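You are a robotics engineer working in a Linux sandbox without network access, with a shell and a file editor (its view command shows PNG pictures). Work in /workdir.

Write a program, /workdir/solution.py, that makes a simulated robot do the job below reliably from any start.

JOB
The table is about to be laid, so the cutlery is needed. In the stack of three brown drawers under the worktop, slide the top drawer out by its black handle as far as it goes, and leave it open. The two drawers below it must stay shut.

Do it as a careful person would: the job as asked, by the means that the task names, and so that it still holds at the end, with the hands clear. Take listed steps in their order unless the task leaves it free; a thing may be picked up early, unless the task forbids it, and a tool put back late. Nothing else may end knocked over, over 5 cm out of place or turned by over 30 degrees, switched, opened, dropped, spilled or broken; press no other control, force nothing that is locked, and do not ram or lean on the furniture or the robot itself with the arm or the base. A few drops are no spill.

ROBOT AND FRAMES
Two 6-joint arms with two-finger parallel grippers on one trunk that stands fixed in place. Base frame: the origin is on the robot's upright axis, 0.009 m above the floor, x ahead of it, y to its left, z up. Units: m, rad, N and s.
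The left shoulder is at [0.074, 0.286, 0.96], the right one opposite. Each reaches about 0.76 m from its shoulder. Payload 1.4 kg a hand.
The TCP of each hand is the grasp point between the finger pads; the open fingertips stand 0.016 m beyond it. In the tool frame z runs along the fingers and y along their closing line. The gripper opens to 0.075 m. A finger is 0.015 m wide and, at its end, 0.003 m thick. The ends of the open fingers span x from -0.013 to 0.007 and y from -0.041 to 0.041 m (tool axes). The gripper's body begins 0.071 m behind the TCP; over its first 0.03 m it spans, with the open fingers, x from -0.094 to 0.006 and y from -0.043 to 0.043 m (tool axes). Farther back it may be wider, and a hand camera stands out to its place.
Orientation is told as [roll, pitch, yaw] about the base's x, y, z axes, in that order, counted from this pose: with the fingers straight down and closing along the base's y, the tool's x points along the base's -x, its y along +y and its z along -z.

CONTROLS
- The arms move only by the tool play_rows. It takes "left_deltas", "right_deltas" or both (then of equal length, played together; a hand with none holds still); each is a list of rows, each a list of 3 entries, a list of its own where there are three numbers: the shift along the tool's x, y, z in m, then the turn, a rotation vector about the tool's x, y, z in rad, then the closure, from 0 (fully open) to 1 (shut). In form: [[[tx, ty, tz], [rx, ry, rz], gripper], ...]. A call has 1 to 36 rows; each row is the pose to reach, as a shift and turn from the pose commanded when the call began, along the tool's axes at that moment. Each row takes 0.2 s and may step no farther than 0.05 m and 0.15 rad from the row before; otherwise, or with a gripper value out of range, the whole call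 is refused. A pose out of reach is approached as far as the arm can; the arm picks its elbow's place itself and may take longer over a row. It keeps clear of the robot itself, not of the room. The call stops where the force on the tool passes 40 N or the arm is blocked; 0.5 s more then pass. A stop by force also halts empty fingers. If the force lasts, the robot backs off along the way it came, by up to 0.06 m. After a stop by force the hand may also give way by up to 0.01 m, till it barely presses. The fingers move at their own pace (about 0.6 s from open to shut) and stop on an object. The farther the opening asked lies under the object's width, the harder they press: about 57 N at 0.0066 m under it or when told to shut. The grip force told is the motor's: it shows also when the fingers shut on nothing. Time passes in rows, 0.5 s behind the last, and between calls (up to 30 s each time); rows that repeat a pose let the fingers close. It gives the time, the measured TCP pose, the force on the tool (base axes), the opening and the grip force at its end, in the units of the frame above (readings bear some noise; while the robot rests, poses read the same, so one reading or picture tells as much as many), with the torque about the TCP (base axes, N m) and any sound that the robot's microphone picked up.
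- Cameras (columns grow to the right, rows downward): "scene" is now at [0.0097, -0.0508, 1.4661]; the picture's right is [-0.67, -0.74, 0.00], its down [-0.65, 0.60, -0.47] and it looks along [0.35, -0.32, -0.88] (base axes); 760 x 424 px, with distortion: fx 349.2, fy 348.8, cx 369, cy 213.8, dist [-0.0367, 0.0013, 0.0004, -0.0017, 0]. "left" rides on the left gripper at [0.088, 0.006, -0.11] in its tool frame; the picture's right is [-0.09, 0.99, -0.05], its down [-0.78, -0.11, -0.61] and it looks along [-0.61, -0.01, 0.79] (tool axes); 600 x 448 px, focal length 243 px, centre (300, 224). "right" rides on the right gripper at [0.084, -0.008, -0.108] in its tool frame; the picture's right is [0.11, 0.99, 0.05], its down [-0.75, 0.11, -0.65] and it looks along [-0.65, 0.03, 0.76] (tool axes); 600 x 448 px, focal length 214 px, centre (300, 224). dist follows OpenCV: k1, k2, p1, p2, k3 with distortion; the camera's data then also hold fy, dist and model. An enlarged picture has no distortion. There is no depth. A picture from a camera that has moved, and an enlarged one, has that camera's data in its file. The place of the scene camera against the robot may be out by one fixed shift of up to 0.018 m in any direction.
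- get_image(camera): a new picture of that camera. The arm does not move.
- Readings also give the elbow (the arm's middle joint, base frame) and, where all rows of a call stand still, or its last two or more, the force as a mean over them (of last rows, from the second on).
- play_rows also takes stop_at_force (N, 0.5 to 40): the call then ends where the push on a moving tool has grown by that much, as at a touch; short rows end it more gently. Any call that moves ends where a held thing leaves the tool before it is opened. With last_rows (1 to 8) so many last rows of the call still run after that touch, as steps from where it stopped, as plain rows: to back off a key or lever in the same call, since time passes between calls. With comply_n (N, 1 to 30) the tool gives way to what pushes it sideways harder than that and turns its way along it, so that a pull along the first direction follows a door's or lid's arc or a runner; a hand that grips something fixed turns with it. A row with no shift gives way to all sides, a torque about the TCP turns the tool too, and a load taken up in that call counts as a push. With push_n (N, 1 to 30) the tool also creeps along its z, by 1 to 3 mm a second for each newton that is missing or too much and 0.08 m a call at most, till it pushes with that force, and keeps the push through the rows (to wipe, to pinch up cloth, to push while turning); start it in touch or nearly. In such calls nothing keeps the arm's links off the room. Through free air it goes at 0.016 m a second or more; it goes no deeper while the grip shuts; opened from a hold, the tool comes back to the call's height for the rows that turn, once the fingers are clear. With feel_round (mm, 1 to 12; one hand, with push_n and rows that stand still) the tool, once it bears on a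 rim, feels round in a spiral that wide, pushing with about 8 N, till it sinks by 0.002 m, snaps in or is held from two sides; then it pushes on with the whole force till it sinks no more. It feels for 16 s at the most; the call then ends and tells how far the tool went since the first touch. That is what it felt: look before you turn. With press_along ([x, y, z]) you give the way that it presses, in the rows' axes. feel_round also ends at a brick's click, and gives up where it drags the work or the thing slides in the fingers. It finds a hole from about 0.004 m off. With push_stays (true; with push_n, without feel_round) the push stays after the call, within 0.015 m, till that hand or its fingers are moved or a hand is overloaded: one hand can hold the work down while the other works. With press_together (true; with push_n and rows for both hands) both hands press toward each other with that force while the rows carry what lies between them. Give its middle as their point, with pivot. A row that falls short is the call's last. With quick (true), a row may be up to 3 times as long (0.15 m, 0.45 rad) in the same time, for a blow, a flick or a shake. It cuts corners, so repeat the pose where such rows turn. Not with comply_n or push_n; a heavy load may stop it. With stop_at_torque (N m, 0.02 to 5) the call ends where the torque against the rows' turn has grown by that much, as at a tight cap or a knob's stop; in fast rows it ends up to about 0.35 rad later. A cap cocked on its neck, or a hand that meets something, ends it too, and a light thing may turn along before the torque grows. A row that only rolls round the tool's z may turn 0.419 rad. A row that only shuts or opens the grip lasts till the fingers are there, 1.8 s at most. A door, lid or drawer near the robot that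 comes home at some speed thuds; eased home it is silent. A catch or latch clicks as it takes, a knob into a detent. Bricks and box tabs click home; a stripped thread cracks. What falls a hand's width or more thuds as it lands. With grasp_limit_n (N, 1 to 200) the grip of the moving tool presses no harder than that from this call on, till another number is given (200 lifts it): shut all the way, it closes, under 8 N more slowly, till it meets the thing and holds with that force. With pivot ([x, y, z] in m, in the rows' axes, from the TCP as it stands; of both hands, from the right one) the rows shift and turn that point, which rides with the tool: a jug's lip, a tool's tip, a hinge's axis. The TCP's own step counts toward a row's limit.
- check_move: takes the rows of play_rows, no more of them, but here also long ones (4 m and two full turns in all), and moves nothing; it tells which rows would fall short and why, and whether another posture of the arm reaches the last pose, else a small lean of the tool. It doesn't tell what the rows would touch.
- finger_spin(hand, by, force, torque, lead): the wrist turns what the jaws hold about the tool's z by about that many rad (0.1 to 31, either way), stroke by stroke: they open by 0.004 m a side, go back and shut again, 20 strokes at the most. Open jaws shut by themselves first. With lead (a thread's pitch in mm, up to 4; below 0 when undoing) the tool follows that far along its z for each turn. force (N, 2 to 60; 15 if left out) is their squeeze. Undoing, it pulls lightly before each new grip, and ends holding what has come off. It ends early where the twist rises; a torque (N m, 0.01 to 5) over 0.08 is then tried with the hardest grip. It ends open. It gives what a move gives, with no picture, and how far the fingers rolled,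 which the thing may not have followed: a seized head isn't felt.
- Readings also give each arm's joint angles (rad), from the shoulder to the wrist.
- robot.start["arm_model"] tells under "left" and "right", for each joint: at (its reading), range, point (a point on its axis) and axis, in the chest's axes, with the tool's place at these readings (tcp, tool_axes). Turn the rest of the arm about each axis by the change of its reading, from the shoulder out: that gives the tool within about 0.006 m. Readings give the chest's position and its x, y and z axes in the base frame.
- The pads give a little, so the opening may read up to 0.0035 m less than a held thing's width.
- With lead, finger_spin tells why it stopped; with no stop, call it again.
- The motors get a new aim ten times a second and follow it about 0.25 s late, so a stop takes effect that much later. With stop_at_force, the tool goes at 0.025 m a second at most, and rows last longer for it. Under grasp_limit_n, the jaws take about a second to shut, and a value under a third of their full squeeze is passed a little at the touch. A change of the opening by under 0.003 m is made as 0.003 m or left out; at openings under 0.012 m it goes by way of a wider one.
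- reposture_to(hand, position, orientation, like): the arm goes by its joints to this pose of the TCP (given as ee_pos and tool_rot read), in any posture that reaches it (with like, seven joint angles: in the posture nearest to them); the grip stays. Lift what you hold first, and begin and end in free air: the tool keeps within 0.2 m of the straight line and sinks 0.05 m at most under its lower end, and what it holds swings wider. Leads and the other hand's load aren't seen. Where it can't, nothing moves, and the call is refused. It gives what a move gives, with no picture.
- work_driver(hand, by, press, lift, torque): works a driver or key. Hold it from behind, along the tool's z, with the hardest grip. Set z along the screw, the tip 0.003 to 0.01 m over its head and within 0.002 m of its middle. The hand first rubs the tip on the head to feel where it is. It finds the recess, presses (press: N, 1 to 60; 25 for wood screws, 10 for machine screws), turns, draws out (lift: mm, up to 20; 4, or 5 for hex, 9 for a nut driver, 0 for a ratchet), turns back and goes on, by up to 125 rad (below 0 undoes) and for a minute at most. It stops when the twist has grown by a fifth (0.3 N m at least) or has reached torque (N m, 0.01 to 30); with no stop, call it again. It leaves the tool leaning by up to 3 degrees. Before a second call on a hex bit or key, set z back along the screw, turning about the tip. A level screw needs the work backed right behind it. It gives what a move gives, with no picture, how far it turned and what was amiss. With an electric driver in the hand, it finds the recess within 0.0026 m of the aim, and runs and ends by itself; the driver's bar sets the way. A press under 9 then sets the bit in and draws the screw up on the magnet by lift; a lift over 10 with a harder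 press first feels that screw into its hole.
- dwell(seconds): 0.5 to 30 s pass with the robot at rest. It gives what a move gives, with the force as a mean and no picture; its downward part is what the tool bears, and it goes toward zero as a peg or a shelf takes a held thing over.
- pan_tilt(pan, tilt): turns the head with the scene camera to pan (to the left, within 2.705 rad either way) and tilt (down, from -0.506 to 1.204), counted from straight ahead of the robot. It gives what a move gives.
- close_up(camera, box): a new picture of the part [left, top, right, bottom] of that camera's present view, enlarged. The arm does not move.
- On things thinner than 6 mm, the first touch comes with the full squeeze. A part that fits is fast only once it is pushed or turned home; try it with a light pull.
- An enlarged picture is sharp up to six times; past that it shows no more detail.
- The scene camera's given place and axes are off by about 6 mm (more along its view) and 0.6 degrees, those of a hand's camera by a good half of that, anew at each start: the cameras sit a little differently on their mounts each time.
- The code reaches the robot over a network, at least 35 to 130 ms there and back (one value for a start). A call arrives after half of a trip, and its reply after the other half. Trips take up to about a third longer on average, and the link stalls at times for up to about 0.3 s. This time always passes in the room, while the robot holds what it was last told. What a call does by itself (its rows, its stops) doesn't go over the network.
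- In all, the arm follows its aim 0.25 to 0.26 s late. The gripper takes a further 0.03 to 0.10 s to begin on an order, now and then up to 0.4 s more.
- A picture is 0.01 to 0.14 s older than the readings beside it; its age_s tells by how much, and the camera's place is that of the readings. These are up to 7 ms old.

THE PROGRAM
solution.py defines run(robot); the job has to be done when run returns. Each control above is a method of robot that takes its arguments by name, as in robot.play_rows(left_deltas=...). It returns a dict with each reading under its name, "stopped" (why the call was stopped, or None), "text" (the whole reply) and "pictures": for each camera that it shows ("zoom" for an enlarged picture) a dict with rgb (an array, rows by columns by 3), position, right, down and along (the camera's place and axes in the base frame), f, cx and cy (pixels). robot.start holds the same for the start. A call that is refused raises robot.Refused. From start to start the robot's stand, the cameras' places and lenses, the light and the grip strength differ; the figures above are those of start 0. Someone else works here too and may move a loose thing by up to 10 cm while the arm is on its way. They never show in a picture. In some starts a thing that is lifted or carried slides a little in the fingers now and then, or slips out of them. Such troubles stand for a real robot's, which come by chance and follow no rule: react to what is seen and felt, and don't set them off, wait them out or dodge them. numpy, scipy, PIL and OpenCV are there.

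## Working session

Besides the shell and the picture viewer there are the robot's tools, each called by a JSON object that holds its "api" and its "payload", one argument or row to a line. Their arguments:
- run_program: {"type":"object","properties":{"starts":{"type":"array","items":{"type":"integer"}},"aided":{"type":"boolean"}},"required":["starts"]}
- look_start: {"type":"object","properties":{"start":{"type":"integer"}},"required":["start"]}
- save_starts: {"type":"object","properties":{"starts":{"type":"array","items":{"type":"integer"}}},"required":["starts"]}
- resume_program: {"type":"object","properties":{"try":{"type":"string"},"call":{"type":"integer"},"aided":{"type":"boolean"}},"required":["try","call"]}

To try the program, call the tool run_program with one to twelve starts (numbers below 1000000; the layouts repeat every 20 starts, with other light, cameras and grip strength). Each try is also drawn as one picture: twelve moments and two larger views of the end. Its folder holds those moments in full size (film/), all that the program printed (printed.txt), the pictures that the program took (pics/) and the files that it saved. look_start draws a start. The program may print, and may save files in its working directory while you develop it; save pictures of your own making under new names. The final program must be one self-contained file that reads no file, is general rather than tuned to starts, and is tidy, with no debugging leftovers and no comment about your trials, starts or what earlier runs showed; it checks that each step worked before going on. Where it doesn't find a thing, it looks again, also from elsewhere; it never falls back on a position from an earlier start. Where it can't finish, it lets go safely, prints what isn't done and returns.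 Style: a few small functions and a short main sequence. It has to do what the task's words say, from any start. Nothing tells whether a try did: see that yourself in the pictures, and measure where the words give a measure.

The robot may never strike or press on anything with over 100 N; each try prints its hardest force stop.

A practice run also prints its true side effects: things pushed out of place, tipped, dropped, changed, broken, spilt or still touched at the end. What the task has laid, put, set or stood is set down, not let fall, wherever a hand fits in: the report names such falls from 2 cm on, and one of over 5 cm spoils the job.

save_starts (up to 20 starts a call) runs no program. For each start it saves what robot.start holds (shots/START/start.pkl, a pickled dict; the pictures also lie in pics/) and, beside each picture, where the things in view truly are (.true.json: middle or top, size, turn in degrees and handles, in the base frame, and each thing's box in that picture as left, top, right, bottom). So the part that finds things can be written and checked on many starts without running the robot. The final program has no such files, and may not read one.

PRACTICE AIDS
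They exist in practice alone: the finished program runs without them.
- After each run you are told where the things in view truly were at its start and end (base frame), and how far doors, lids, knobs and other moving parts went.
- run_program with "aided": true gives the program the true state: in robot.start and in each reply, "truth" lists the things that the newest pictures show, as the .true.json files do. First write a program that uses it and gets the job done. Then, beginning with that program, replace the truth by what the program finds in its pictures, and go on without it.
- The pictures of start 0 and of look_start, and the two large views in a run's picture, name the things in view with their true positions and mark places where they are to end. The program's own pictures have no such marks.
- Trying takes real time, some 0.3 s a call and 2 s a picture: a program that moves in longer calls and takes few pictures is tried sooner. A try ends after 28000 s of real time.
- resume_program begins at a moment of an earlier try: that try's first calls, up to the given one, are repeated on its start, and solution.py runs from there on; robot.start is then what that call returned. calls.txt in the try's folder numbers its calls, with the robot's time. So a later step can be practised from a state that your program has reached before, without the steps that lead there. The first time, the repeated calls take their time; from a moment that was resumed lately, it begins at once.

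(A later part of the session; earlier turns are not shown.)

{"api": "run_program", "payload": {
  "starts": [1000,1003,1004,1005,1007,1008,1009,1011,1014,1015]
}}

```text
start 1000: the program ran to its end; ended at 77 s after 35 calls; force stops 0; side effects: none; picture: runs/015_start1000/film.png
truly, at the start (base frame, m): cutlery drawer middle [0.825, -0.3, 0.732], slid to 0.059 (shut 0.0, open 0.39); sink stopper middle [0.528, -0.536, 0.915], turned 121.0 degrees; dish soap bar middle [0.654, -0.441, 0.921], turned 158.0 degrees; soap dish middle [0.654, -0.441, 0.908], turned 156.0 degrees; sponge middle [0.668, -0.588, 0.917]; drying rack link middle [0.579, -0.763, 0.904], turned to -0.0 degrees (shut 0.0, open 85.0)
truly, at the end (base frame, m): cutlery drawer middle [0.568, -0.091, 0.732], slid to 0.39 (shut 0.0, open 0.39); sink stopper middle [0.528, -0.536, 0.915], turned 121.0 degrees; whisk middle [0.43, -0.288, 0.729], turned -39.0 degrees
truly, parts that move: cutlery drawer slides from 0 (shut) to 390 (open) mm: 59 at the start, 59 to 390 on the way, 390 at the end; drying rack link turns from 0 (shut) to 85 (open) degrees: -0 at the start, -0 to -0 on the way, -0 at the end; drying rack link turns from 0 (shut) to 85 (open) degrees: 0 at the start, 0 to 0 on the way, 0 at the end; drying rack link turns from 0 (shut) to 85 (open) degrees: -0 at the start, -0 to -0 on the way, -0 at the end; drying rack link turns from 0 (shut) to 85 (open) degrees: -0 at the start, -0 to -0 on the way, -0 at the end; drying rack link turns from 0 (shut) to 85 (open) degrees: -0 at the start, -0 to -0 on the way, -0 at the end; drying rack link turns from 0 (shut) to 85 (open) degrees: -0 at the start, -0 to -0 on the way, -0 at the end
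The top drawer is out as far as it goes, 0.39 m.

start 1003: the program ran to its end; ended at 106 s after 110 calls; force stops 0; side effects: none; picture: runs/015_start1003/film.png
truly, at the start (base frame, m): cutlery drawer middle [0.785, -0.29, 0.733], slid to 0.046 (shut 0.0, open 0.39); sink stopper middle [0.455, -0.456, 0.916], turned 91.0 degrees; drying rack link middle [0.437, -0.679, 0.905], turned to -0.0 degrees (shut 0.0, open 85.0); drying rack link middle [0.408, -0.702, 0.905], turned to -0.0 degrees (shut 0.0, open 85.0); drying rack link middle [0.467, -0.655, 0.905], turned to -0.0 degrees (shut 0.0, open 85.0); drying rack link middle [0.378, -0.725, 0.905], turned to -0.0 degrees (shut 0.0, open 85.0); drying rack link middle [0.496, -0.632, 0.905], turned to 0.0 degrees (shut 0.0, open 85.0); drying rack link middle [0.349, -0.748, 0.905], turned to -0.0 degrees (shut 0.0, open 85.0); sponge middle [0.556, -0.542, 0.918]; drying rack link middle [0.319, -0.772, 0.905], turned to 0.0 degrees (shut 0.0, open 85.0); drying rack link middle [0.289, -0.795, 0.905], turned to 0.0 degrees (shut 0.0, open 85.0); dish soap bar middle [0.609, -0.411, 0.922], turned 119.0 degrees; drying rack link middle [0.26, -0.818, 0.905], turned to -0.0 degrees (shut 0.0, open 85.0); soap dish middle [0.609, -0.411, 0.909], turned 117.0 degrees; whisk middle [0.607, -0.453, 0.73], turned -52.0 degrees
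truly, at the end (base frame, m): cutlery drawer middle [0.572, -0.02, 0.733], slid to 0.3896 (shut 0.0, open 0.39); sink stopper middle [0.455, -0.456, 0.916], turned 91.0 degrees; drying rack link middle [0.378, -0.725, 0.905], turned to -0.0 degrees (shut 0.0, open 85.0); drying rack link middle [0.408, -0.702, 0.905], turned to -0.0 degrees (shut 0.0, open 85.0); drying rack link middle [0.349, -0.748, 0.905], turned to -0.0 degrees (shut 0.0, open 85.0); drying rack link middle [0.437, -0.679, 0.905], turned to -0.0 degrees (shut 0.0, open 85.0); drying rack link middle [0.319, -0.772, 0.905], turned to 0.0 degrees (shut 0.0, open 85.0); drying rack link middle [0.467, -0.655, 0.905], turned to -0.0 degrees (shut 0.0, open 85.0); drying rack link middle [0.289, -0.795, 0.905], turned to 0.0 degrees (shut 0.0, open 85.0); drying rack link middle [0.496, -0.632, 0.905], turned to 0.0 degrees (shut 0.0, open 85.0); drying rack link middle [0.26, -0.818, 0.905], turned to -0.0 degrees (shut 0.0, open 85.0); sponge middle [0.556, -0.542, 0.918]; roll-up drying rack middle [0.23, -0.841, 0.906], turned 128.0 degrees; drying rack link middle [0.201, -0.865, 0.905], turned to -0.0 degrees (shut 0.0, open 85.0); dish soap bar middle [0.609, -0.411, 0.922], turned 119.0 degrees; soap dish middle [0.609, -0.411, 0.909], turned 117.0 degrees
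truly, parts that move: cutlery drawer slides from 0 (shut) to 390 (open) mm: 46 at the start, 46 to 390 on the way, 389.6 at the end; drying rack link turns from 0 (shut) to 85 (open) degrees: -0 at the start, -0 to -0 on the way, -0 at the end; drying rack link turns from 0 (shut) to 85 (open) degrees: -0 at the start, -0 to -0 on the way, -0 at the end; drying rack link turns from 0 (shut) to 85 (open) degrees: -0 at the start, -0 to -0 on the way, -0 at the end; drying rack link turns from 0 (shut) to 85 (open) degrees: -0 at the start, -0 to -0 on the way, -0 at the end; drying rack link turns from 0 (shut) to 85 (open) degrees: 0 at the start, 0 to 0 on the way, 0 at the end; drying rack link turns from 0 (shut) to 85 (open) degrees: -0 at the start, -0 to -0 on the way, -0 at the end; drying rack link turns from 0 (shut) to 85 (open) degrees: 0 at the start, 0 to 0 on the way, 0 at the end
The top drawer is out as far as it goes, 0.39 m.

start 1004: the program ran to its end; ended at 78 s after 38 calls; force stops 0; side effects: none; picture: runs/015_start1004/film.png
truly, at the start (base frame, m): cutlery drawer middle [0.787, 0.328, 0.733], slid to 0.0683 (shut 0.0, open 0.39); slice of bread middle [0.565, 0.465, 0.92]; dinner plate middle [0.623, 0.462, 0.914], turned -94.0 degrees
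truly, at the end (base frame, m): cutlery drawer middle [0.589, 0.075, 0.733], slid to 0.39 (shut 0.0, open 0.39); slice of bread middle [0.565, 0.465, 0.92]; fork middle [0.388, 0.217, 0.719], turned 52.0 degrees; dinner plate middle [0.623, 0.462, 0.914], turned -94.0 degrees; fork middle [0.411, 0.191, 0.719], turned 52.0 degrees
truly, parts that move: cutlery drawer slides from 0 (shut) to 390 (open) mm: 68.3 at the start, 68.3 to 390 on the way, 390 at the end
The top drawer is out as far as it goes, 0.40 m.

start 1005: the program ran to its end; ended at 103 s after 102 calls; force stops 0; side effects: none; picture: runs/015_start1005/film.png
truly, at the start (base frame, m): cutlery drawer middle [0.782, -0.225, 0.741], slid to 0.0579 (shut 0.0, open 0.39); sink stopper middle [0.468, -0.399, 0.923], turned 111.0 degrees; sponge middle [0.552, -0.483, 0.925]; drying rack link middle [0.5, -0.666, 0.913], turned to -0.0 degrees (shut 0.0, open 85.0); drying rack link middle [0.474, -0.693, 0.913], turned to -0.0 degrees (shut 0.0, open 85.0); drying rack link middle [0.526, -0.639, 0.913], turned to -0.0 degrees (shut 0.0, open 85.0); drying rack link middle [0.448, -0.72, 0.913], turned to -0.0 degrees (shut 0.0, open 85.0); drying rack link middle [0.552, -0.612, 0.913], turned to 0.0 degrees (shut 0.0, open 85.0); drying rack link middle [0.422, -0.747, 0.913], turned to -0.0 degrees (shut 0.0, open 85.0); drying rack link middle [0.396, -0.774, 0.913], turned to 0.0 degrees (shut 0.0, open 85.0); drying rack link middle [0.369, -0.801, 0.913], turned to 0.0 degrees (shut 0.0, open 85.0); drying rack link middle [0.343, -0.828, 0.913], turned to -0.0 degrees (shut 0.0, open 85.0); dish soap bar middle [0.662, -0.391, 0.929], turned 153.0 degrees; soap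 dish middle [0.662, -0.391, 0.916], turned 151.0 degrees; whisk middle [0.629, -0.41, 0.738], turned -44.0 degrees
truly, at the end (base frame, m): cutlery drawer middle [0.543, 0.005, 0.741], slid to 0.3893 (shut 0.0, open 0.39); sink stopper middle [0.468, -0.399, 0.923], turned 111.0 degrees; drying rack link middle [0.448, -0.72, 0.913], turned to -0.0 degrees (shut 0.0, open 85.0); drying rack link middle [0.474, -0.693, 0.913], turned to -0.0 degrees (shut 0.0, open 85.0); drying rack link middle [0.422, -0.747, 0.913], turned to -0.0 degrees (shut 0.0, open 85.0); sponge middle [0.552, -0.483, 0.925]; drying rack link middle [0.5, -0.666, 0.913], turned to -0.0 degrees (shut 0.0, open 85.0); drying rack link middle [0.396, -0.774, 0.913], turned to 0.0 degrees (shut 0.0, open 85.0); drying rack link middle [0.526, -0.639, 0.913], turned to -0.0 degrees (shut 0.0, open 85.0); drying rack link middle [0.369, -0.801, 0.913], turned to 0.0 degrees (shut 0.0, open 85.0); drying rack link middle [0.552, -0.612, 0.913], turned to 0.0 degrees (shut 0.0, open 85.0); drying rack link middle [0.343, -0.828, 0.913], turned to -0.0 degrees (shut 0.0, open 85.0); roll-up drying rack middle [0.317, -0.856, 0.913], turned 136.0 degrees; drying rack link middle [0.291, -0.883, 0.913], turned to -0.0 degrees (shut 0.0, open 85.0)
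truly, parts that move: cutlery drawer slides from 0 (shut) to 390 (open) mm: 57.9 at the start, 57.9 to 390 on the way, 389.3 at the end; drying rack link turns from 0 (shut) to 85 (open) degrees: -0 at the start, -0 to -0 on the way, -0 at the end; drying rack link turns from 0 (shut) to 85 (open) degrees: -0 at the start, -0 to -0 on the way, -0 at the end; drying rack link turns from 0 (shut) to 85 (open) degrees: -0 at the start, -0 to -0 on the way, -0 at the end; drying rack link turns from 0 (shut) to 85 (open) degrees: -0 at the start, -0 to -0 on the way, -0 at the end; drying rack link turns from 0 (shut) to 85 (open) degrees: 0 at the start, 0 to 0 on the way, 0 at the end; drying rack link turns from 0 (shut) to 85 (open) degrees: -0 at the start, -0 to -0 on the way, -0 at the end; drying rack link turns from 0 (shut) to 85 (open) degrees: 0 at the start, 0 to 0 on the way, 0 at the end
The top drawer is out as far as it goes, 0.40 m.

start 1007: the program ran to its end; ended at 76 s after 37 calls; force stops 0; side effects: none; picture: runs/015_start1007/film.png
truly, at the start (base frame, m): cutlery drawer middle [0.789, -0.27, 0.742], slid to 0.04 (shut 0.0, open 0.39); sink stopper middle [0.427, -0.441, 0.924], turned 124.0 degrees; sponge middle [0.538, -0.555, 0.927]; drying rack link middle [0.463, -0.675, 0.914], turned to -0.0 degrees (shut 0.0, open 85.0); drying rack link middle [0.435, -0.7, 0.914], turned to -0.0 degrees (shut 0.0, open 85.0); drying rack link middle [0.491, -0.65, 0.914], turned to -0.0 degrees (shut 0.0, open 85.0); drying rack link middle [0.407, -0.725, 0.914], turned to -0.0 degrees (shut 0.0, open 85.0); drying rack link middle [0.519, -0.625, 0.914], turned to 0.0 degrees (shut 0.0, open 85.0); drying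 rack link middle [0.379, -0.75, 0.914], turned to -0.0 degrees (shut 0.0, open 85.0); drying rack link middle [0.351, -0.775, 0.914], turned to 0.0 degrees (shut 0.0, open 85.0); drying rack link middle [0.322, -0.8, 0.914], turned to 0.0 degrees (shut 0.0, open 85.0); dish soap bar middle [0.645, -0.4, 0.93], turned 101.0 degrees; soap dish middle [0.645, -0.4, 0.917], turned 99.0 degrees; drying rack link middle [0.238, -0.875, 0.914], turned to -0.0 degrees (shut 0.0, open 85.0); whisk middle [0.623, -0.443, 0.739], turned -48.0 degrees; tumbler middle [0.698, -0.568, 0.956], turned -176.0 degrees
truly, at the end (base frame, m): cutlery drawer middle [0.556, -0.009, 0.742], slid to 0.39 (shut 0.0, open 0.39); sink stopper middle [0.427, -0.441, 0.924], turned 124.0 degrees; drying rack link middle [0.407, -0.725, 0.914], turned to -0.0 degrees (shut 0.0, open 85.0); drying rack link middle [0.435, -0.7, 0.914], turned to -0.0 degrees (shut 0.0, open 85.0); drying rack link middle [0.379, -0.75, 0.914], turned to -0.0 degrees (shut 0.0, open 85.0); drying rack link middle [0.463, -0.675, 0.914], turned to -0.0 degrees (shut 0.0, open 85.0); drying rack link middle [0.351, -0.775, 0.914], turned to 0.0 degrees (shut 0.0, open 85.0); drying rack link middle [0.491, -0.65, 0.914], turned to -0.0 degrees (shut 0.0, open 85.0); sponge middle [0.538, -0.555, 0.927]; drying rack link middle [0.322, -0.8, 0.914], turned to 0.0 degrees (shut 0.0, open 85.0); drying rack link middle [0.519, -0.625, 0.914], turned to 0.0 degrees (shut 0.0, open 85.0); drying rack link middle [0.294, -0.825, 0.914], turned to -0.0 degrees (shut 0.0, open 85.0); roll-up drying rack middle [0.266, -0.85, 0.915], turned 132.0 degrees; drying rack link middle [0.238, -0.875, 0.914], turned to -0.0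 degrees (shut 0.0, open 85.0); whisk middle [0.389, -0.182, 0.739], turned -48.0 degrees
truly, parts that move: cutlery drawer slides from 0 (shut) to 390 (open) mm: 40 at the start, 40 to 390 on the way, 390 at the end; drying rack link turns from 0 (shut) to 85 (open) degrees: -0 at the start, -0 to -0 on the way, -0 at the end; drying rack link turns from 0 (shut) to 85 (open) degrees: -0 at the start, -0 to -0 on the way, -0 at the end; drying rack link turns from 0 (shut) to 85 (open) degrees: -0 at the start, -0 to -0 on the way, -0 at the end; drying rack link turns from 0 (shut) to 85 (open) degrees: -0 at the start, -0 to -0 on the way, -0 at the end; drying rack link turns from 0 (shut) to 85 (open) degrees: 0 at the start, 0 to 0 on the way, 0 at the end; drying rack link turns from 0 (shut) to 85 (open) degrees: -0 at the start, -0 to -0 on the way, -0 at the end; drying rack link turns from 0 (shut) to 85 (open) degrees: 0 at the start, 0 to 0 on the way, 0 at the end
The top drawer is out as far as it goes, 0.40 m.

start 1008: the program ran to its end; ended at 109 s after 110 calls; force stops 0; side effects: none; picture: runs/015_start1008/film.png
truly, at the start (base frame, m): cutlery drawer middle [0.768, 0.219, 0.734], slid to 0.0729 (shut 0.0, open 0.39); slice of bread middle [0.565, 0.417, 0.921]; dinner plate middle [0.574, 0.359, 0.915], turned -172.0 degrees; slice of bread middle [0.581, 0.303, 0.921]; fork middle [0.571, 0.365, 0.72], turned 51.0 degrees; fork middle [0.594, 0.339, 0.72], turned 51.0 degrees
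truly, at the end (base frame, m): cutlery drawer middle [0.567, -0.026, 0.734], slid to 0.3894 (shut 0.0, open 0.39); slice of bread middle [0.565, 0.417, 0.921]; dinner plate middle [0.574, 0.359, 0.915], turned -172.0 degrees; slice of bread middle [0.581, 0.303, 0.921]
truly, parts that move: cutlery drawer slides from 0 (shut) to 390 (open) mm: 72.9 at the start, 72.9 to 390 on the way, 389.4 at the end
The top drawer is out as far as it goes, 0.39 m.

start 1009: the program ran to its end; ended at 122 s after 53 calls; force stops 0; side effects: none; picture: runs/015_start1009/film.png
truly, at the start (base frame, m): cutlery drawer middle [0.683, 0.459, 0.751], slid to 0.0555 (shut 0.0, open 0.39); slice of bread middle [0.414, 0.462, 0.938]; dinner plate middle [0.469, 0.444, 0.932], turned -108.0 degrees; carafe middle [0.383, 0.714, 1.045], turned -69.0 degrees; slice of bread middle [0.523, 0.426, 0.938]; fork middle [0.473, 0.435, 0.738], turned 92.0 degrees; wine glass middle [0.521, 0.75, 1.03], turned -49.0 degrees; fork middle [0.507, 0.43, 0.738], turned 92.0 degrees; water jug middle [0.433, 0.859, 1.025], turned 16.0 degrees; spoon middle [0.569, 0.444, 0.736], turned 92.0 degrees
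truly, at the end (base frame, m): cutlery drawer middle [0.695, 0.125, 0.751], slid to 0.39 (shut 0.0, open 0.39); slice of bread middle [0.414, 0.462, 0.938]; dinner plate middle [0.469, 0.444, 0.932], turned -108.0 degrees; carafe middle [0.383, 0.714, 1.045], turned -69.0 degrees; slice of bread middle [0.523, 0.426, 0.938]; wine glass middle [0.521, 0.75, 1.03], turned -49.0 degrees
truly, parts that move: cutlery drawer slides from 0 (shut) to 390 (open) mm: 55.5 at the start, 55.5 to 390 on the way, 390 at the end
The top drawer is out as far as it goes, 0.40 m.

start 1011: the program ran to its end; ended at 77 s after 36 calls; force stops 0; side effects: none; picture: runs/015_start1011/film.png
truly, at the start (base frame, m): cutlery drawer middle [0.806, -0.234, 0.743], slid to 0.0468 (shut 0.0, open 0.39); sink stopper middle [0.509, -0.416, 0.925], turned 102.0 degrees
truly, at the end (base frame, m): cutlery drawer middle [0.552, -0.004, 0.743], slid to 0.39 (shut 0.0, open 0.39); sink stopper middle [0.509, -0.416, 0.925], turned 102.0 degrees; drying rack link middle [0.477, -0.731, 0.915], turned to -0.0 degrees (shut 0.0, open 85.0); drying rack link middle [0.452, -0.759, 0.915], turned to -0.0 degrees (shut 0.0, open 85.0); drying rack link middle [0.503, -0.704, 0.915], turned to -0.0 degrees (shut 0.0, open 85.0); drying rack link middle [0.427, -0.787, 0.915], turned to 0.0 degrees (shut 0.0, open 85.0); drying rack link middle [0.528, -0.676, 0.915], turned to -0.0 degrees (shut 0.0, open 85.0); sponge middle [0.587, -0.528, 0.928]; drying rack link middle [0.402, -0.815, 0.915], turned to 0.0 degrees (shut 0.0, open 85.0); drying rack link middle [0.553, -0.648, 0.915], turned to -0.0 degrees (shut 0.0, open 85.0); drying rack link middle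 [0.376, -0.843, 0.915], turned to -0.0 degrees (shut 0.0, open 85.0); drying rack link middle [0.579, -0.62, 0.915], turned to 0.0 degrees (shut 0.0, open 85.0); roll-up drying rack middle [0.351, -0.871, 0.916], turned 138.0 degrees
truly, parts that move: cutlery drawer slides from 0 (shut) to 390 (open) mm: 46.8 at the start, 46.8 to 390 on the way, 390 at the end; drying rack link turns from 0 (shut) to 85 (open) degrees: -0 at the start, -0 to -0 on the way, -0 at the end; drying rack link turns from 0 (shut) to 85 (open) degrees: -0 at the start, -0 to -0 on the way, -0 at the end; drying rack link turns from 0 (shut) to 85 (open) degrees: -0 at the start, -0 to -0 on the way, -0 at the end; drying rack link turns from 0 (shut) to 85 (open) degrees: 0 at the start, 0 to 0 on the way, 0 at the end; drying rack link turns from 0 (shut) to 85 (open) degrees: -0 at the start, -0 to -0 on the way, -0 at the end; drying rack link turns from 0 (shut) to 85 (open) degrees: 0 at the start, 0 to 0 on the way, 0 at the end; drying rack link turns from 0 (shut) to 85 (open) degrees: -0 at the start, -0 to -0 on the way, -0 at the end
The top drawer is out as far as it goes, 0.39 m.

start 1014: the program ran to its end; ended at 106 s after 107 calls; force stops 0; side effects: none; picture: runs/015_start1014/film.png
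truly, at the start (base frame, m): cutlery drawer middle [0.808, -0.291, 0.744], slid to 0.0 (shut 0.0, open 0.39); sink stopper middle [0.427, -0.415, 0.926], turned 144.0 degrees
truly, at the end (base frame, m): cutlery drawer middle [0.556, 0.006, 0.744], slid to 0.3892 (shut 0.0, open 0.39); sink stopper middle [0.427, -0.415, 0.926], turned 144.0 degrees; drying rack link middle [0.388, -0.706, 0.916], turned to -0.0 degrees (shut 0.0, open 85.0); drying rack link middle [0.417, -0.681, 0.916], turned to -0.0 degrees (shut 0.0, open 85.0); drying rack link middle [0.36, -0.73, 0.916], turned to -0.0 degrees (shut 0.0, open 85.0); drying rack link middle [0.446, -0.657, 0.916], turned to -0.0 degrees (shut 0.0, open 85.0); drying rack link middle [0.331, -0.754, 0.916], turned to 0.0 degrees (shut 0.0, open 85.0); drying rack link middle [0.474, -0.633, 0.916], turned to -0.0 degrees (shut 0.0, open 85.0); drying rack link middle [0.303, -0.779, 0.916], turned to 0.0 degrees (shut 0.0, open 85.0); drying rack link middle [0.503, -0.608, 0.916], turned to 0.0 degrees (shut 0.0, open 85.0); sponge middle [0.538, -0.546, 0.929]; drying rack link middle [0.274, -0.803, 0.916], turned to -0.0 degrees (shut 0.0, open 85.0); roll-up drying rack middle [0.245, -0.828, 0.917], turned 130.0 degrees; drying rack link middle [0.217, -0.852, 0.916], turned to -0.0 degrees (shut 0.0, open 85.0); drying rack link middle [0.188, -0.876, 0.916], turned to 0.0 degrees (shut 0.0, open 85.0)
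truly, parts that move: cutlery drawer slides from 0 (shut) to 390 (open) mm: 0 at the start, 0 to 390 on the way, 389.2 at the end; drying rack link turns from 0 (shut) to 85 (open) degrees: 0 at the start, 0 to 0 on the way, 0 at the end; drying rack link turns from 0 (shut) to 85 (open) degrees: -0 at the start, -0 to -0 on the way, -0 at the end; drying rack link turns from 0 (shut) to 85 (open) degrees: -0 at the start, -0 to -0 on the way, -0 at the end; drying rack link turns from 0 (shut) to 85 (open) degrees: -0 at the start, -0 to -0 on the way, -0 at the end; drying rack link turns from 0 (shut) to 85 (open) degrees: -0 at the start, -0 to -0 on the way, -0 at the end; drying rack link turns from 0 (shut) to 85 (open) degrees: 0 at the start, 0 to 0 on the way, 0 at the end; drying rack link turns from 0 (shut) to 85 (open) degrees: -0 at the start, -0 to -0 on the way, -0 at the end
The top drawer is out as far as it goes, 0.40 m.

start 1015: the program ran to its end; ended at 96 s after 92 calls; force stops 0; side effects: none; picture: runs/015_start1015/film.png
truly, at the start (base frame, m): cutlery drawer middle [0.796, -0.208, 0.747], slid to 0.0 (shut 0.0, open 0.39); sink stopper middle [0.437, -0.376, 0.929], turned 95.0 degrees; cereal bowl middle [0.65, -0.142, 0.949], turned 176.0 degrees
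truly, at the end (base frame, m): cutlery drawer middle [0.53, 0.05, 0.747], slid to 0.3707 (shut 0.0, open 0.39); sink stopper middle [0.437, -0.376, 0.929], turned 95.0 degrees; drying rack link middle [0.392, -0.689, 0.919], turned to -0.0 degrees (shut 0.0, open 85.0); drying rack link middle [0.418, -0.662, 0.919], turned to -0.0 degrees (shut 0.0, open 85.0); drying rack link middle [0.366, -0.716, 0.919], turned to 0.0 degrees (shut 0.0, open 85.0); drying rack link middle [0.444, -0.635, 0.919], turned to -0.0 degrees (shut 0.0, open 85.0); drying rack link middle [0.34, -0.743, 0.919], turned to 0.0 degrees (shut 0.0, open 85.0); drying rack link middle [0.471, -0.608, 0.919], turned to -0.0 degrees (shut 0.0, open 85.0); drying rack link middle [0.314, -0.77, 0.919], turned to -0.0 degrees (shut 0.0, open 85.0); drying rack link middle [0.497, -0.581, 0.919], turned to -0.0 degrees (shut 0.0, open 85.0); roll-up drying rack middle [0.287, -0.797, 0.919], turned 136.0 degrees; drying rack link middle [0.523, -0.554, 0.919], turned to 0.0 degrees (shut 0.0, open 85.0); drying rack link middle [0.261, -0.824, 0.919], turned to -0.0 degrees (shut 0.0, open 85.0); sponge middle [0.551, -0.483, 0.931]; drying rack link middle [0.235, -0.851, 0.919], turned to 0.0 degrees (shut 0.0, open 85.0); drying rack link middle [0.209, -0.878, 0.919], turned to 0.0 degrees (shut 0.0, open 85.0)
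truly, parts that move: cutlery drawer slides from 0 (shut) to 390 (open) mm: 0 at the start, 0 to 371.1 on the way, 370.7 at the end; drying rack link turns from 0 (shut) to 85 (open) degrees: -0 at the start, -0 to -0 on the way, -0 at the end; drying rack link turns from 0 (shut) to 85 (open) degrees: -0 at the start, -0 to -0 on the way, -0 at the end; drying rack link turns from 0 (shut) to 85 (open) degrees: 0 at the start, 0 to 0 on the way, 0 at the end; drying rack link turns from 0 (shut) to 85 (open) degrees: -0 at the start, -0 to -0 on the way, -0 at the end; drying rack link turns from 0 (shut) to 85 (open) degrees: 0 at the start, 0 to 0 on the way, 0 at the end; drying rack link turns from 0 (shut) to 85 (open) degrees: -0 at the start, -0 to -0 on the way, -0 at the end; drying rack link turns from 0 (shut) to 85 (open) degrees: -0 at the start, -0 to -0 on the way, -0 at the end
The top drawer is out as far as it goes, 0.37 m.
```

{"api": "run_program", "payload": {
  "starts": [1001,1002,1006,1010,1012,1013,1016,1017,1018,1019]
}}

```text
start 1001: the program ran to its end; ended at 154 s after 137 calls; force stops 0; side effects: none; picture: runs/016_start1001/film.png
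truly, at the start (base frame, m): cutlery drawer middle [0.828, -0.219, 0.735], slid to 0.0 (shut 0.0, open 0.39); dish soap bar middle [0.605, -0.356, 0.923], turned 111.0 degrees; soap dish middle [0.605, -0.356, 0.91], turned 109.0 degrees
truly, at the end (base frame, m): cutlery drawer middle [0.525, 0.025, 0.735], slid to 0.3896 (shut 0.0, open 0.39); sink stopper middle [0.519, -0.45, 0.917], turned 114.0 degrees; drying rack link middle [0.495, -0.706, 0.907], turned to -0.0 degrees (shut 0.0, open 85.0); drying rack link middle [0.518, -0.676, 0.907], turned to -0.0 degrees (shut 0.0, open 85.0); drying rack link middle [0.471, -0.735, 0.907], turned to -0.0 degrees (shut 0.0, open 85.0); drying rack link middle [0.542, -0.647, 0.907], turned to -0.0 degrees (shut 0.0, open 85.0); drying rack link middle [0.448, -0.764, 0.907], turned to 0.0 degrees (shut 0.0, open 85.0); drying rack link middle [0.565, -0.618, 0.907], turned to -0.0 degrees (shut 0.0, open 85.0); drying rack link middle [0.424, -0.794, 0.907], turned to 0.0 degrees (shut 0.0, open 85.0); drying rack link middle [0.589, -0.588, 0.907], turned to 0.0 degrees (shut 0.0, open 85.0); drying rack link middle [0.4, -0.823, 0.907], turned to -0.0 degrees (shut 0.0, open 85.0); sponge middle [0.612, -0.522, 0.92]; dish soap bar middle [0.605, -0.356, 0.923], turned 111.0 degrees; soap dish middle [0.605, -0.356, 0.91], turned 109.0 degrees; roll-up drying rack middle [0.377, -0.852, 0.907], turned 141.0 degrees
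truly, parts that move: cutlery drawer slides from 0 (shut) to 390 (open) mm: 0 at the start, 0 to 390 on the way, 389.6 at the end; drying rack link turns from 0 (shut) to 85 (open) degrees: -0 at the start, -0 to -0 on the way, -0 at the end; drying rack link turns from 0 (shut) to 85 (open) degrees: -0 at the start, -0 to -0 on the way, -0 at the end; drying rack link turns from 0 (shut) to 85 (open) degrees: -0 at the start, -0 to -0 on the way, -0 at the end; drying rack link turns from 0 (shut) to 85 (open) degrees: -0 at the start, -0 to -0 on the way, -0 at the end; drying rack link turns from 0 (shut) to 85 (open) degrees: 0 at the start, 0 to 0 on the way, 0 at the end; drying rack link turns from 0 (shut) to 85 (open) degrees: -0 at the start, -0 to -0 on the way, -0 at the end; drying rack link turns from 0 (shut) to 85 (open) degrees: 0 at the start, 0 to 0 on the way, 0 at the end
The top drawer is out as far as it goes, 0.39 m.

start 1002: the program ran to its end; ended at 85 s after 36 calls; force stops 0; side effects: none; picture: runs/016_start1002/film.png
truly, at the start (base frame, m): cutlery drawer middle [0.918, -0.295, 0.739], slid to 0.0411 (shut 0.0, open 0.39); sink stopper middle [0.585, -0.446, 0.922], turned 120.0 degrees; drying rack link middle [0.534, -0.749, 0.911], turned to -0.0 degrees (shut 0.0, open 85.0); drying rack link middle [0.506, -0.774, 0.911], turned to -0.0 degrees (shut 0.0, open 85.0); drying rack link middle [0.562, -0.724, 0.911], turned to -0.0 degrees (shut 0.0, open 85.0); drying rack link middle [0.477, -0.799, 0.911], turned to 0.0 degrees (shut 0.0, open 85.0); drying rack link middle [0.59, -0.699, 0.911], turned to -0.0 degrees (shut 0.0, open 85.0); drying rack link middle [0.449, -0.824, 0.911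], turned to 0.0 degrees (shut 0.0, open 85.0); drying rack link middle [0.618, -0.674, 0.911], turned to -0.0 degrees (shut 0.0, open 85.0); drying rack link middle [0.421, -0.849, 0.911], turned to -0.0 degrees (shut 0.0, open 85.0); drying rack link middle [0.646, -0.649, 0.911], turned to 0.0 degrees (shut 0.0, open 85.0)
truly, at the end (base frame, m): cutlery drawer middle [0.687, -0.034, 0.739], slid to 0.39 (shut 0.0, open 0.39); sink stopper middle [0.585, -0.446, 0.922], turned 120.0 degrees
truly, parts that move: cutlery drawer slides from 0 (shut) to 390 (open) mm: 41.1 at the start, 41.1 to 390 on the way, 390 at the end; drying rack link turns from 0 (shut) to 85 (open) degrees: -0 at the start, -0 to -0 on the way, -0 at the end; drying rack link turns from 0 (shut) to 85 (open) degrees: -0 at the start, -0 to -0 on the way, -0 at the end; drying rack link turns from 0 (shut) to 85 (open) degrees: -0 at the start, -0 to -0 on the way, -0 at the end; drying rack link turns from 0 (shut) to 85 (open) degrees: 0 at the start, 0 to 0 on the way, 0 at the end; drying rack link turns from 0 (shut) to 85 (open) degrees: -0 at the start, -0 to -0 on the way, -0 at the end; drying rack link turns from 0 (shut) to 85 (open) degrees: 0 at the start, 0 to 0 on the way, 0 at the end; drying rack link turns from 0 (shut) to 85 (open) degrees: -0 at the start, -0 to -0 on the way, -0 at the end
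The top drawer is out as far as it goes, 0.39 m.

start 1006: the program ran to its end; ended at 79 s after 36 calls; force stops 0; side effects: none; picture: runs/016_start1006/film.png
truly, at the start (base frame, m): cutlery drawer middle [0.658, 0.444, 0.732], slid to 0.0 (shut 0.0, open 0.39); slice of bread middle [0.389, 0.413, 0.919]; carafe middle [0.362, 0.634, 1.025], turned -109.0 degrees; dinner plate middle [0.426, 0.368, 0.913], turned -141.0 degrees; slice of bread middle [0.461, 0.324, 0.919]; wine glass middle [0.512, 0.612, 1.01], turned -104.0 degrees; water jug middle [0.421, 0.824, 1.005], turned 10.0 degrees
truly, at the end (base frame, m): cutlery drawer middle [0.655, 0.054, 0.732], slid to 0.39 (shut 0.0, open 0.39); slice of bread middle [0.389, 0.413, 0.919]; carafe middle [0.362, 0.634, 1.025], turned -109.0 degrees; dinner plate middle [0.426, 0.368, 0.913], turned -141.0 degrees; slice of bread middle [0.461, 0.324, 0.919]; wine glass middle [0.512, 0.612, 1.01], turned -104.0 degrees; water jug middle [0.421, 0.824, 1.005], turned 10.0 degrees
truly, parts that move: cutlery drawer slides from 0 (shut) to 390 (open) mm: 0 at the start, 0 to 390 on the way, 390 at the end; middle drawer slides from 0 (shut) to 390 (open) mm: 0 at the start, 0 to 0 on the way, 0 at the end
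The top drawer is out as far as it goes, 0.39 m.

start 1010: the program ran to its end; ended at 123 s after 55 calls; force stops 0; side effects: none; picture: runs/016_start1010/film.png
truly, at the start (base frame, m): cutlery drawer middle [0.523, -0.663, 0.744], slid to 0.0 (shut 0.0, open 0.39); sink stopper middle [0.183, -0.516, 0.926], turned 112.0 degrees; sponge middle [0.198, -0.674, 0.928]; dish soap bar middle [0.315, -0.596, 0.932], turned 127.0 degrees; soap dish middle [0.315, -0.596, 0.919], turned 125.0 degrees; drying rack link middle [0.085, -0.714, 0.916], turned to 0.0 degrees (shut 0.0, open 85.0); drying rack link middle [0.047, -0.715, 0.916], turned to -0.0 degrees (shut 0.0, open 85.0); drying rack link middle [0.01, -0.716, 0.916], turned to -0.0 degrees (shut 0.0, open 85.0); drying rack link middle [-0.028, -0.716, 0.916], turned to -0.0 degrees (shut 0.0, open 85.0); drying rack link middle [-0.065, -0.717, 0.916], turned to -0.0 degrees (shut 0.0, open 85.0); tumbler middle [0.254, -0.827, 0.958], turned 102.0 degrees; drying rack link middle [-0.103, -0.718, 0.916], turned to -0.0 degrees (shut 0.0, open 85.0); cereal bowl middle [0.506, -0.545, 0.946], turned 138.0 degrees; drying rack link middle [-0.14, -0.718, 0.916], turned to 0.0 degrees (shut 0.0, open 85.0); drying rack link middle [-0.178, -0.719, 0.916], turned to 0.0 degrees (shut 0.0, open 85.0); drying rack link middle [-0.216, -0.719, 0.916], turned to -0.0 degrees (shut 0.0, open 85.0)
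truly, at the end (base frame, m): cutlery drawer middle [0.516, -0.273, 0.744], slid to 0.39 (shut 0.0, open 0.39); sink stopper middle [0.183, -0.516, 0.926], turned 112.0 degrees; dish soap bar middle [0.315, -0.596, 0.932], turned 127.0 degrees; soap dish middle [0.315, -0.596, 0.919], turned 125.0 degrees; sponge middle [0.198, -0.674, 0.928]; drying rack link middle [0.085, -0.714, 0.916], turned to 0.0 degrees (shut 0.0, open 85.0); drying rack link middle [0.047, -0.715, 0.916], turned to -0.0 degrees (shut 0.0, open 85.0); drying rack link middle [0.01, -0.716, 0.916], turned to -0.0 degrees (shut 0.0, open 85.0); cereal bowl middle [0.506, -0.545, 0.946], turned 138.0 degrees; whisk middle [0.263, -0.288, 0.741], turned -83.0 degrees; tongs middle [0.355, -0.311, 0.729], turned -91.0 degrees; tumbler middle [0.254, -0.827, 0.958], turned 102.0 degrees; teaspoon middle [0.45, -0.257, 0.726], turned -86.0 degrees
truly, parts that move: cutlery drawer slides from 0 (shut) to 390 (open) mm: 0 at the start, 0 to 390 on the way, 390 at the end; drying rack link turns from 0 (shut) to 85 (open) degrees: 0 at the start, 0 to 0 on the way, 0 at the end; drying rack link turns from 0 (shut) to 85 (open) degrees: -0 at the start, -0 to -0 on the way, -0 at the end; drying rack link turns from 0 (shut) to 85 (open) degrees: -0 at the start, -0 to -0 on the way, -0 at the end; drying rack link turns from 0 (shut) to 85 (open) degrees: -0 at the start, -0 to -0 on the way, -0 at the end; drying rack link turns from 0 (shut) to 85 (open) degrees: -0 at the start, -0 to -0 on the way, -0 at the end; drying rack link turns from 0 (shut) to 85 (open) degrees: -0 at the start, -0 to -0 on the way, -0 at the end; drying rack link turns from 0 (shut) to 85 (open) degrees: 0 at the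 start, 0 to 0 on the way, 0 at the end
The top drawer is out as far as it goes, 0.40 m.

start 1012: the program ran to its end; ended at 84 s after 37 calls; force stops 0; side effects: none; picture: runs/016_start1012/film.png
truly, at the start (base frame, m): cutlery drawer middle [0.699, 0.421, 0.742], slid to 0.0 (shut 0.0, open 0.39); carafe middle [0.412, 0.59, 1.036], turned -138.0 degrees; slice of bread middle [0.405, 0.315, 0.929]; dinner plate middle [0.463, 0.321, 0.923], turned -85.0 degrees; slice of bread middle [0.518, 0.326, 0.929]; wine glass middle [0.555, 0.667, 1.021], turned -109.0 degrees; water jug middle [0.45, 0.793, 1.016], turned 11.0 degrees
truly, at the end (base frame, m): cutlery drawer middle [0.708, 0.031, 0.742], slid to 0.39 (shut 0.0, open 0.39); carafe middle [0.412, 0.59, 1.036], turned -138.0 degrees; slice of bread middle [0.405, 0.315, 0.929]; dinner plate middle [0.463, 0.321, 0.923], turned -85.0 degrees; slice of bread middle [0.518, 0.326, 0.929]; water jug middle [0.45, 0.793, 1.016], turned 11.0 degrees; wine glass middle [0.555, 0.667, 1.021], turned -109.0 degrees
truly, parts that move: cutlery drawer slides from 0 (shut) to 390 (open) mm: 0 at the start, 0 to 390 on the way, 390 at the end; middle drawer slides from 0 (shut) to 390 (open) mm: 0 at the start, 0 to 0 on the way, 0 at the end
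The top drawer is out as far as it goes, 0.39 m.

start 1013: the program ran to its end; ended at 127 s after 56 calls; force stops 0; side effects: none; picture: runs/016_start1013/film.png
truly, at the start (base frame, m): cutlery drawer middle [0.693, 0.468, 0.738], slid to 0.069 (shut 0.0, open 0.39); slice of bread middle [0.455, 0.469, 0.925]; dinner plate middle [0.495, 0.512, 0.919], turned -43.0 degrees; carafe middle [0.383, 0.767, 1.031], turned -61.0 degrees; slice of bread middle [0.534, 0.552, 0.924]; fork middle [0.484, 0.437, 0.724], turned 94.0 degrees; fork middle [0.518, 0.433, 0.724], turned 94.0 degrees; wine glass middle [0.552, 0.771, 1.016], turned -72.0 degrees; spoon middle [0.579, 0.449, 0.722], turned 94.0 degrees; water jug middle [0.404, 0.925, 1.011], turned 40.0 degrees
truly, at the end (base frame, m): cutlery drawer middle [0.714, 0.148, 0.738], slid to 0.39 (shut 0.0, open 0.39); slice of bread middle [0.455, 0.469, 0.925]; dinner plate middle [0.495, 0.512, 0.919], turned -43.0 degrees; carafe middle [0.383, 0.767, 1.031], turned -61.0 degrees; slice of bread middle [0.534, 0.552, 0.924]
truly, parts that move: cutlery drawer slides from 0 (shut) to 390 (open) mm: 69 at the start, 69 to 390 on the way, 390 at the end
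The top drawer is out as far as it goes, 0.40 m.

start 1016: the program ran to its end; ended at 78 s after 35 calls; force stops 0; side effects: none; picture: runs/016_start1016/film.png
truly, at the start (base frame, m): cutlery drawer middle [0.708, 0.404, 0.732], slid to 0.0736 (shut 0.0, open 0.39); slice of bread middle [0.41, 0.508, 0.919]; dinner plate middle [0.464, 0.487, 0.913], turned -112.0 degrees; slice of bread middle [0.516, 0.466, 0.919]; carafe middle [0.469, 0.714, 1.026], turned -92.0 degrees; fork middle [0.496, 0.407, 0.719], turned 84.0 degrees; fork middle [0.53, 0.398, 0.719], turned 84.0 degrees; wine glass middle [0.64, 0.657, 1.011], turned -56.0 degrees; spoon middle [0.592, 0.404, 0.717], turned 84.0 degrees
truly, at the end (base frame, m): cutlery drawer middle [0.677, 0.089, 0.732], slid to 0.39 (shut 0.0, open 0.39); slice of bread middle [0.41, 0.508, 0.919]; dinner plate middle [0.464, 0.487, 0.913], turned -112.0 degrees; slice of bread middle [0.516, 0.466, 0.919]; carafe middle [0.469, 0.714, 1.026], turned -92.0 degrees
truly, parts that move: cutlery drawer slides from 0 (shut) to 390 (open) mm: 73.6 at the start, 73.6 to 390 on the way, 390 at the end
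The top drawer is out as far as it goes, 0.40 m.

start 1017: the program ran to its end; ended at 78 s after 33 calls; force stops 0; side effects: none; picture: runs/016_start1017/film.png
truly, at the start (base frame, m): cutlery drawer middle [0.67, 0.372, 0.748], slid to 0.0731 (shut 0.0, open 0.39); slice of bread middle [0.39, 0.393, 0.934]; dinner plate middle [0.439, 0.425, 0.928], turned -57.0 degrees; slice of bread middle [0.487, 0.455, 0.934]; carafe middle [0.382, 0.685, 1.041], turned -100.0 degrees; wine glass middle [0.567, 0.604, 1.026], turned -92.0 degrees; fork middle [0.459, 0.355, 0.734], turned 90.0 degrees; fork middle [0.493, 0.349, 0.734], turned 90.0 degrees; water jug middle [0.475, 0.834, 1.021], turned 22.0 degrees; spoon middle [0.555, 0.361, 0.732], turned 90.0 degrees; cutlery tray middle [0.58, 0.361, 0.738], turned -90.0 degrees
truly, at the end (base frame, m): cutlery drawer middle [0.67, 0.056, 0.748], slid to 0.39 (shut 0.0, open 0.39); slice of bread middle [0.39, 0.393, 0.934]; dinner plate middle [0.439, 0.425, 0.928], turned -57.0 degrees; carafe middle [0.382, 0.685, 1.041], turned -100.0 degrees; slice of bread middle [0.487, 0.455, 0.934]; wine glass middle [0.567, 0.604, 1.026], turned -92.0 degrees; water jug middle [0.475, 0.834, 1.021], turned 22.0 degrees
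truly, parts that move: cutlery drawer slides from 0 (shut) to 390 (open) mm: 73.1 at the start, 73.1 to 390 on the way, 390 at the end
The top drawer is out as far as it goes, 0.40 m.

start 1018: the program ran to its end; ended at 81 s after 35 calls; force stops 0; side effects: none; picture: runs/016_start1018/film.png
truly, at the start (base frame, m): cutlery drawer middle [0.713, 0.393, 0.736], slid to 0.0676 (shut 0.0, open 0.39); slice of bread middle [0.449, 0.433, 0.923]; dinner plate middle [0.504, 0.412, 0.917], turned -111.0 degrees; carafe middle [0.45, 0.716, 1.029], turned -61.0 degrees; slice of bread middle [0.556, 0.391, 0.922]; fork middle [0.502, 0.398, 0.722], turned 84.0 degrees; fork middle [0.535, 0.388, 0.722], turned 84.0 degrees; wine glass middle [0.658, 0.642, 1.014], turned -37.0 degrees; water jug middle [0.503, 0.851, 1.009], turned -28.0 degrees; spoon middle [0.598, 0.394, 0.72], turned 84.0 degrees
truly, at the end (base frame, m): cutlery drawer middle [0.679, 0.072, 0.736], slid to 0.39 (shut 0.0, open 0.39); slice of bread middle [0.449, 0.433, 0.923]; dinner plate middle [0.504, 0.412, 0.917], turned -111.0 degrees; carafe middle [0.45, 0.716, 1.029], turned -61.0 degrees; slice of bread middle [0.556, 0.391, 0.922]
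truly, parts that move: cutlery drawer slides from 0 (shut) to 390 (open) mm: 67.6 at the start, 67.6 to 390 on the way, 390 at the end
The top drawer is out as far as it goes, 0.40 m.

start 1019: the program ran to its end; ended at 77 s after 35 calls; force stops 0; side effects: none; picture: runs/016_start1019/film.png
truly, at the start (base frame, m): cutlery drawer middle [0.654, 0.402, 0.741], slid to 0.0318 (shut 0.0, open 0.39); slice of bread middle [0.393, 0.336, 0.928]; dinner plate middle [0.449, 0.351, 0.922], turned -75.0 degrees; carafe middle [0.369, 0.674, 1.034], turned -106.0 degrees; slice of bread middle [0.503, 0.366, 0.928]; wine glass middle [0.491, 0.605, 1.019], turned -120.0 degrees; fork middle [0.443, 0.384, 0.727], turned 90.0 degrees; fork middle [0.477, 0.378, 0.727], turned 90.0 degrees; spoon middle [0.539, 0.39, 0.725], turned 90.0 degrees; cutlery tray middle [0.564, 0.39, 0.731], turned -90.0 degrees; water jug middle [0.396, 0.863, 1.014], turned 30.0 degrees; spoon middle [0.589, 0.384, 0.725], turned 90.0 degrees
truly, at the end (base frame, m): cutlery drawer middle [0.654, 0.044, 0.741], slid to 0.39 (shut 0.0, open 0.39); slice of bread middle [0.393, 0.336, 0.928]; carafe middle [0.369, 0.674, 1.034], turned -106.0 degrees; dinner plate middle [0.449, 0.351, 0.922], turned -75.0 degrees; slice of bread middle [0.503, 0.366, 0.928]; wine glass middle [0.491, 0.605, 1.019], turned -120.0 degrees; water jug middle [0.396, 0.863, 1.014], turned 30.0 degrees
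truly, parts that move: cutlery drawer slides from 0 (shut) to 390 (open) mm: 31.8 at the start, 31.8 to 390 on the way, 390 at the end; middle drawer slides from 0 (shut) to 390 (open) mm: 0 at the start, 0 to 0 on the way, 0 at the end
The top drawer is out as far as it goes, 0.40 m.
```

View /workdir/runs/015_start1015/film.png

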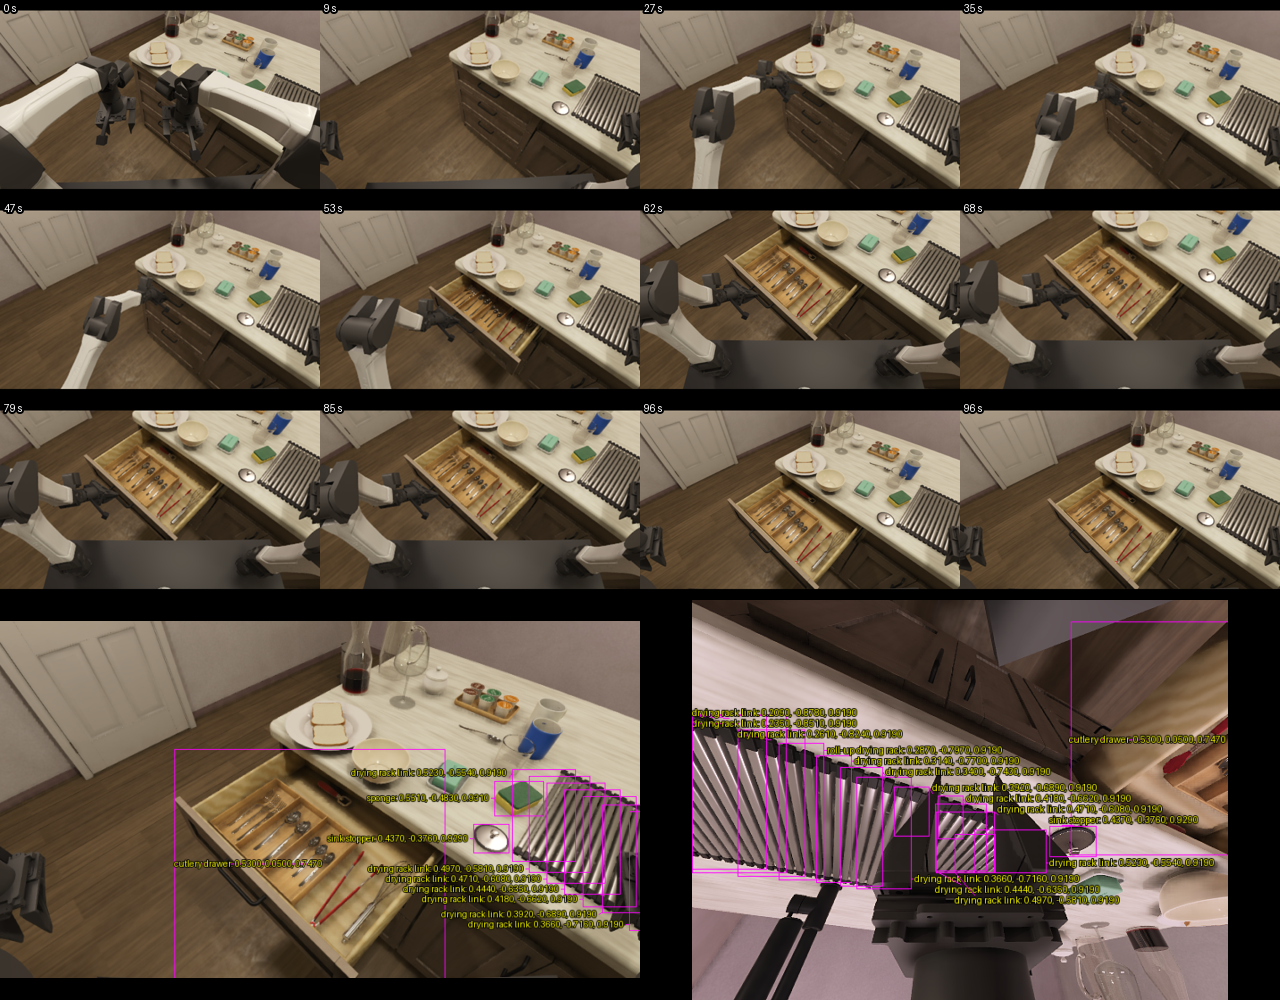

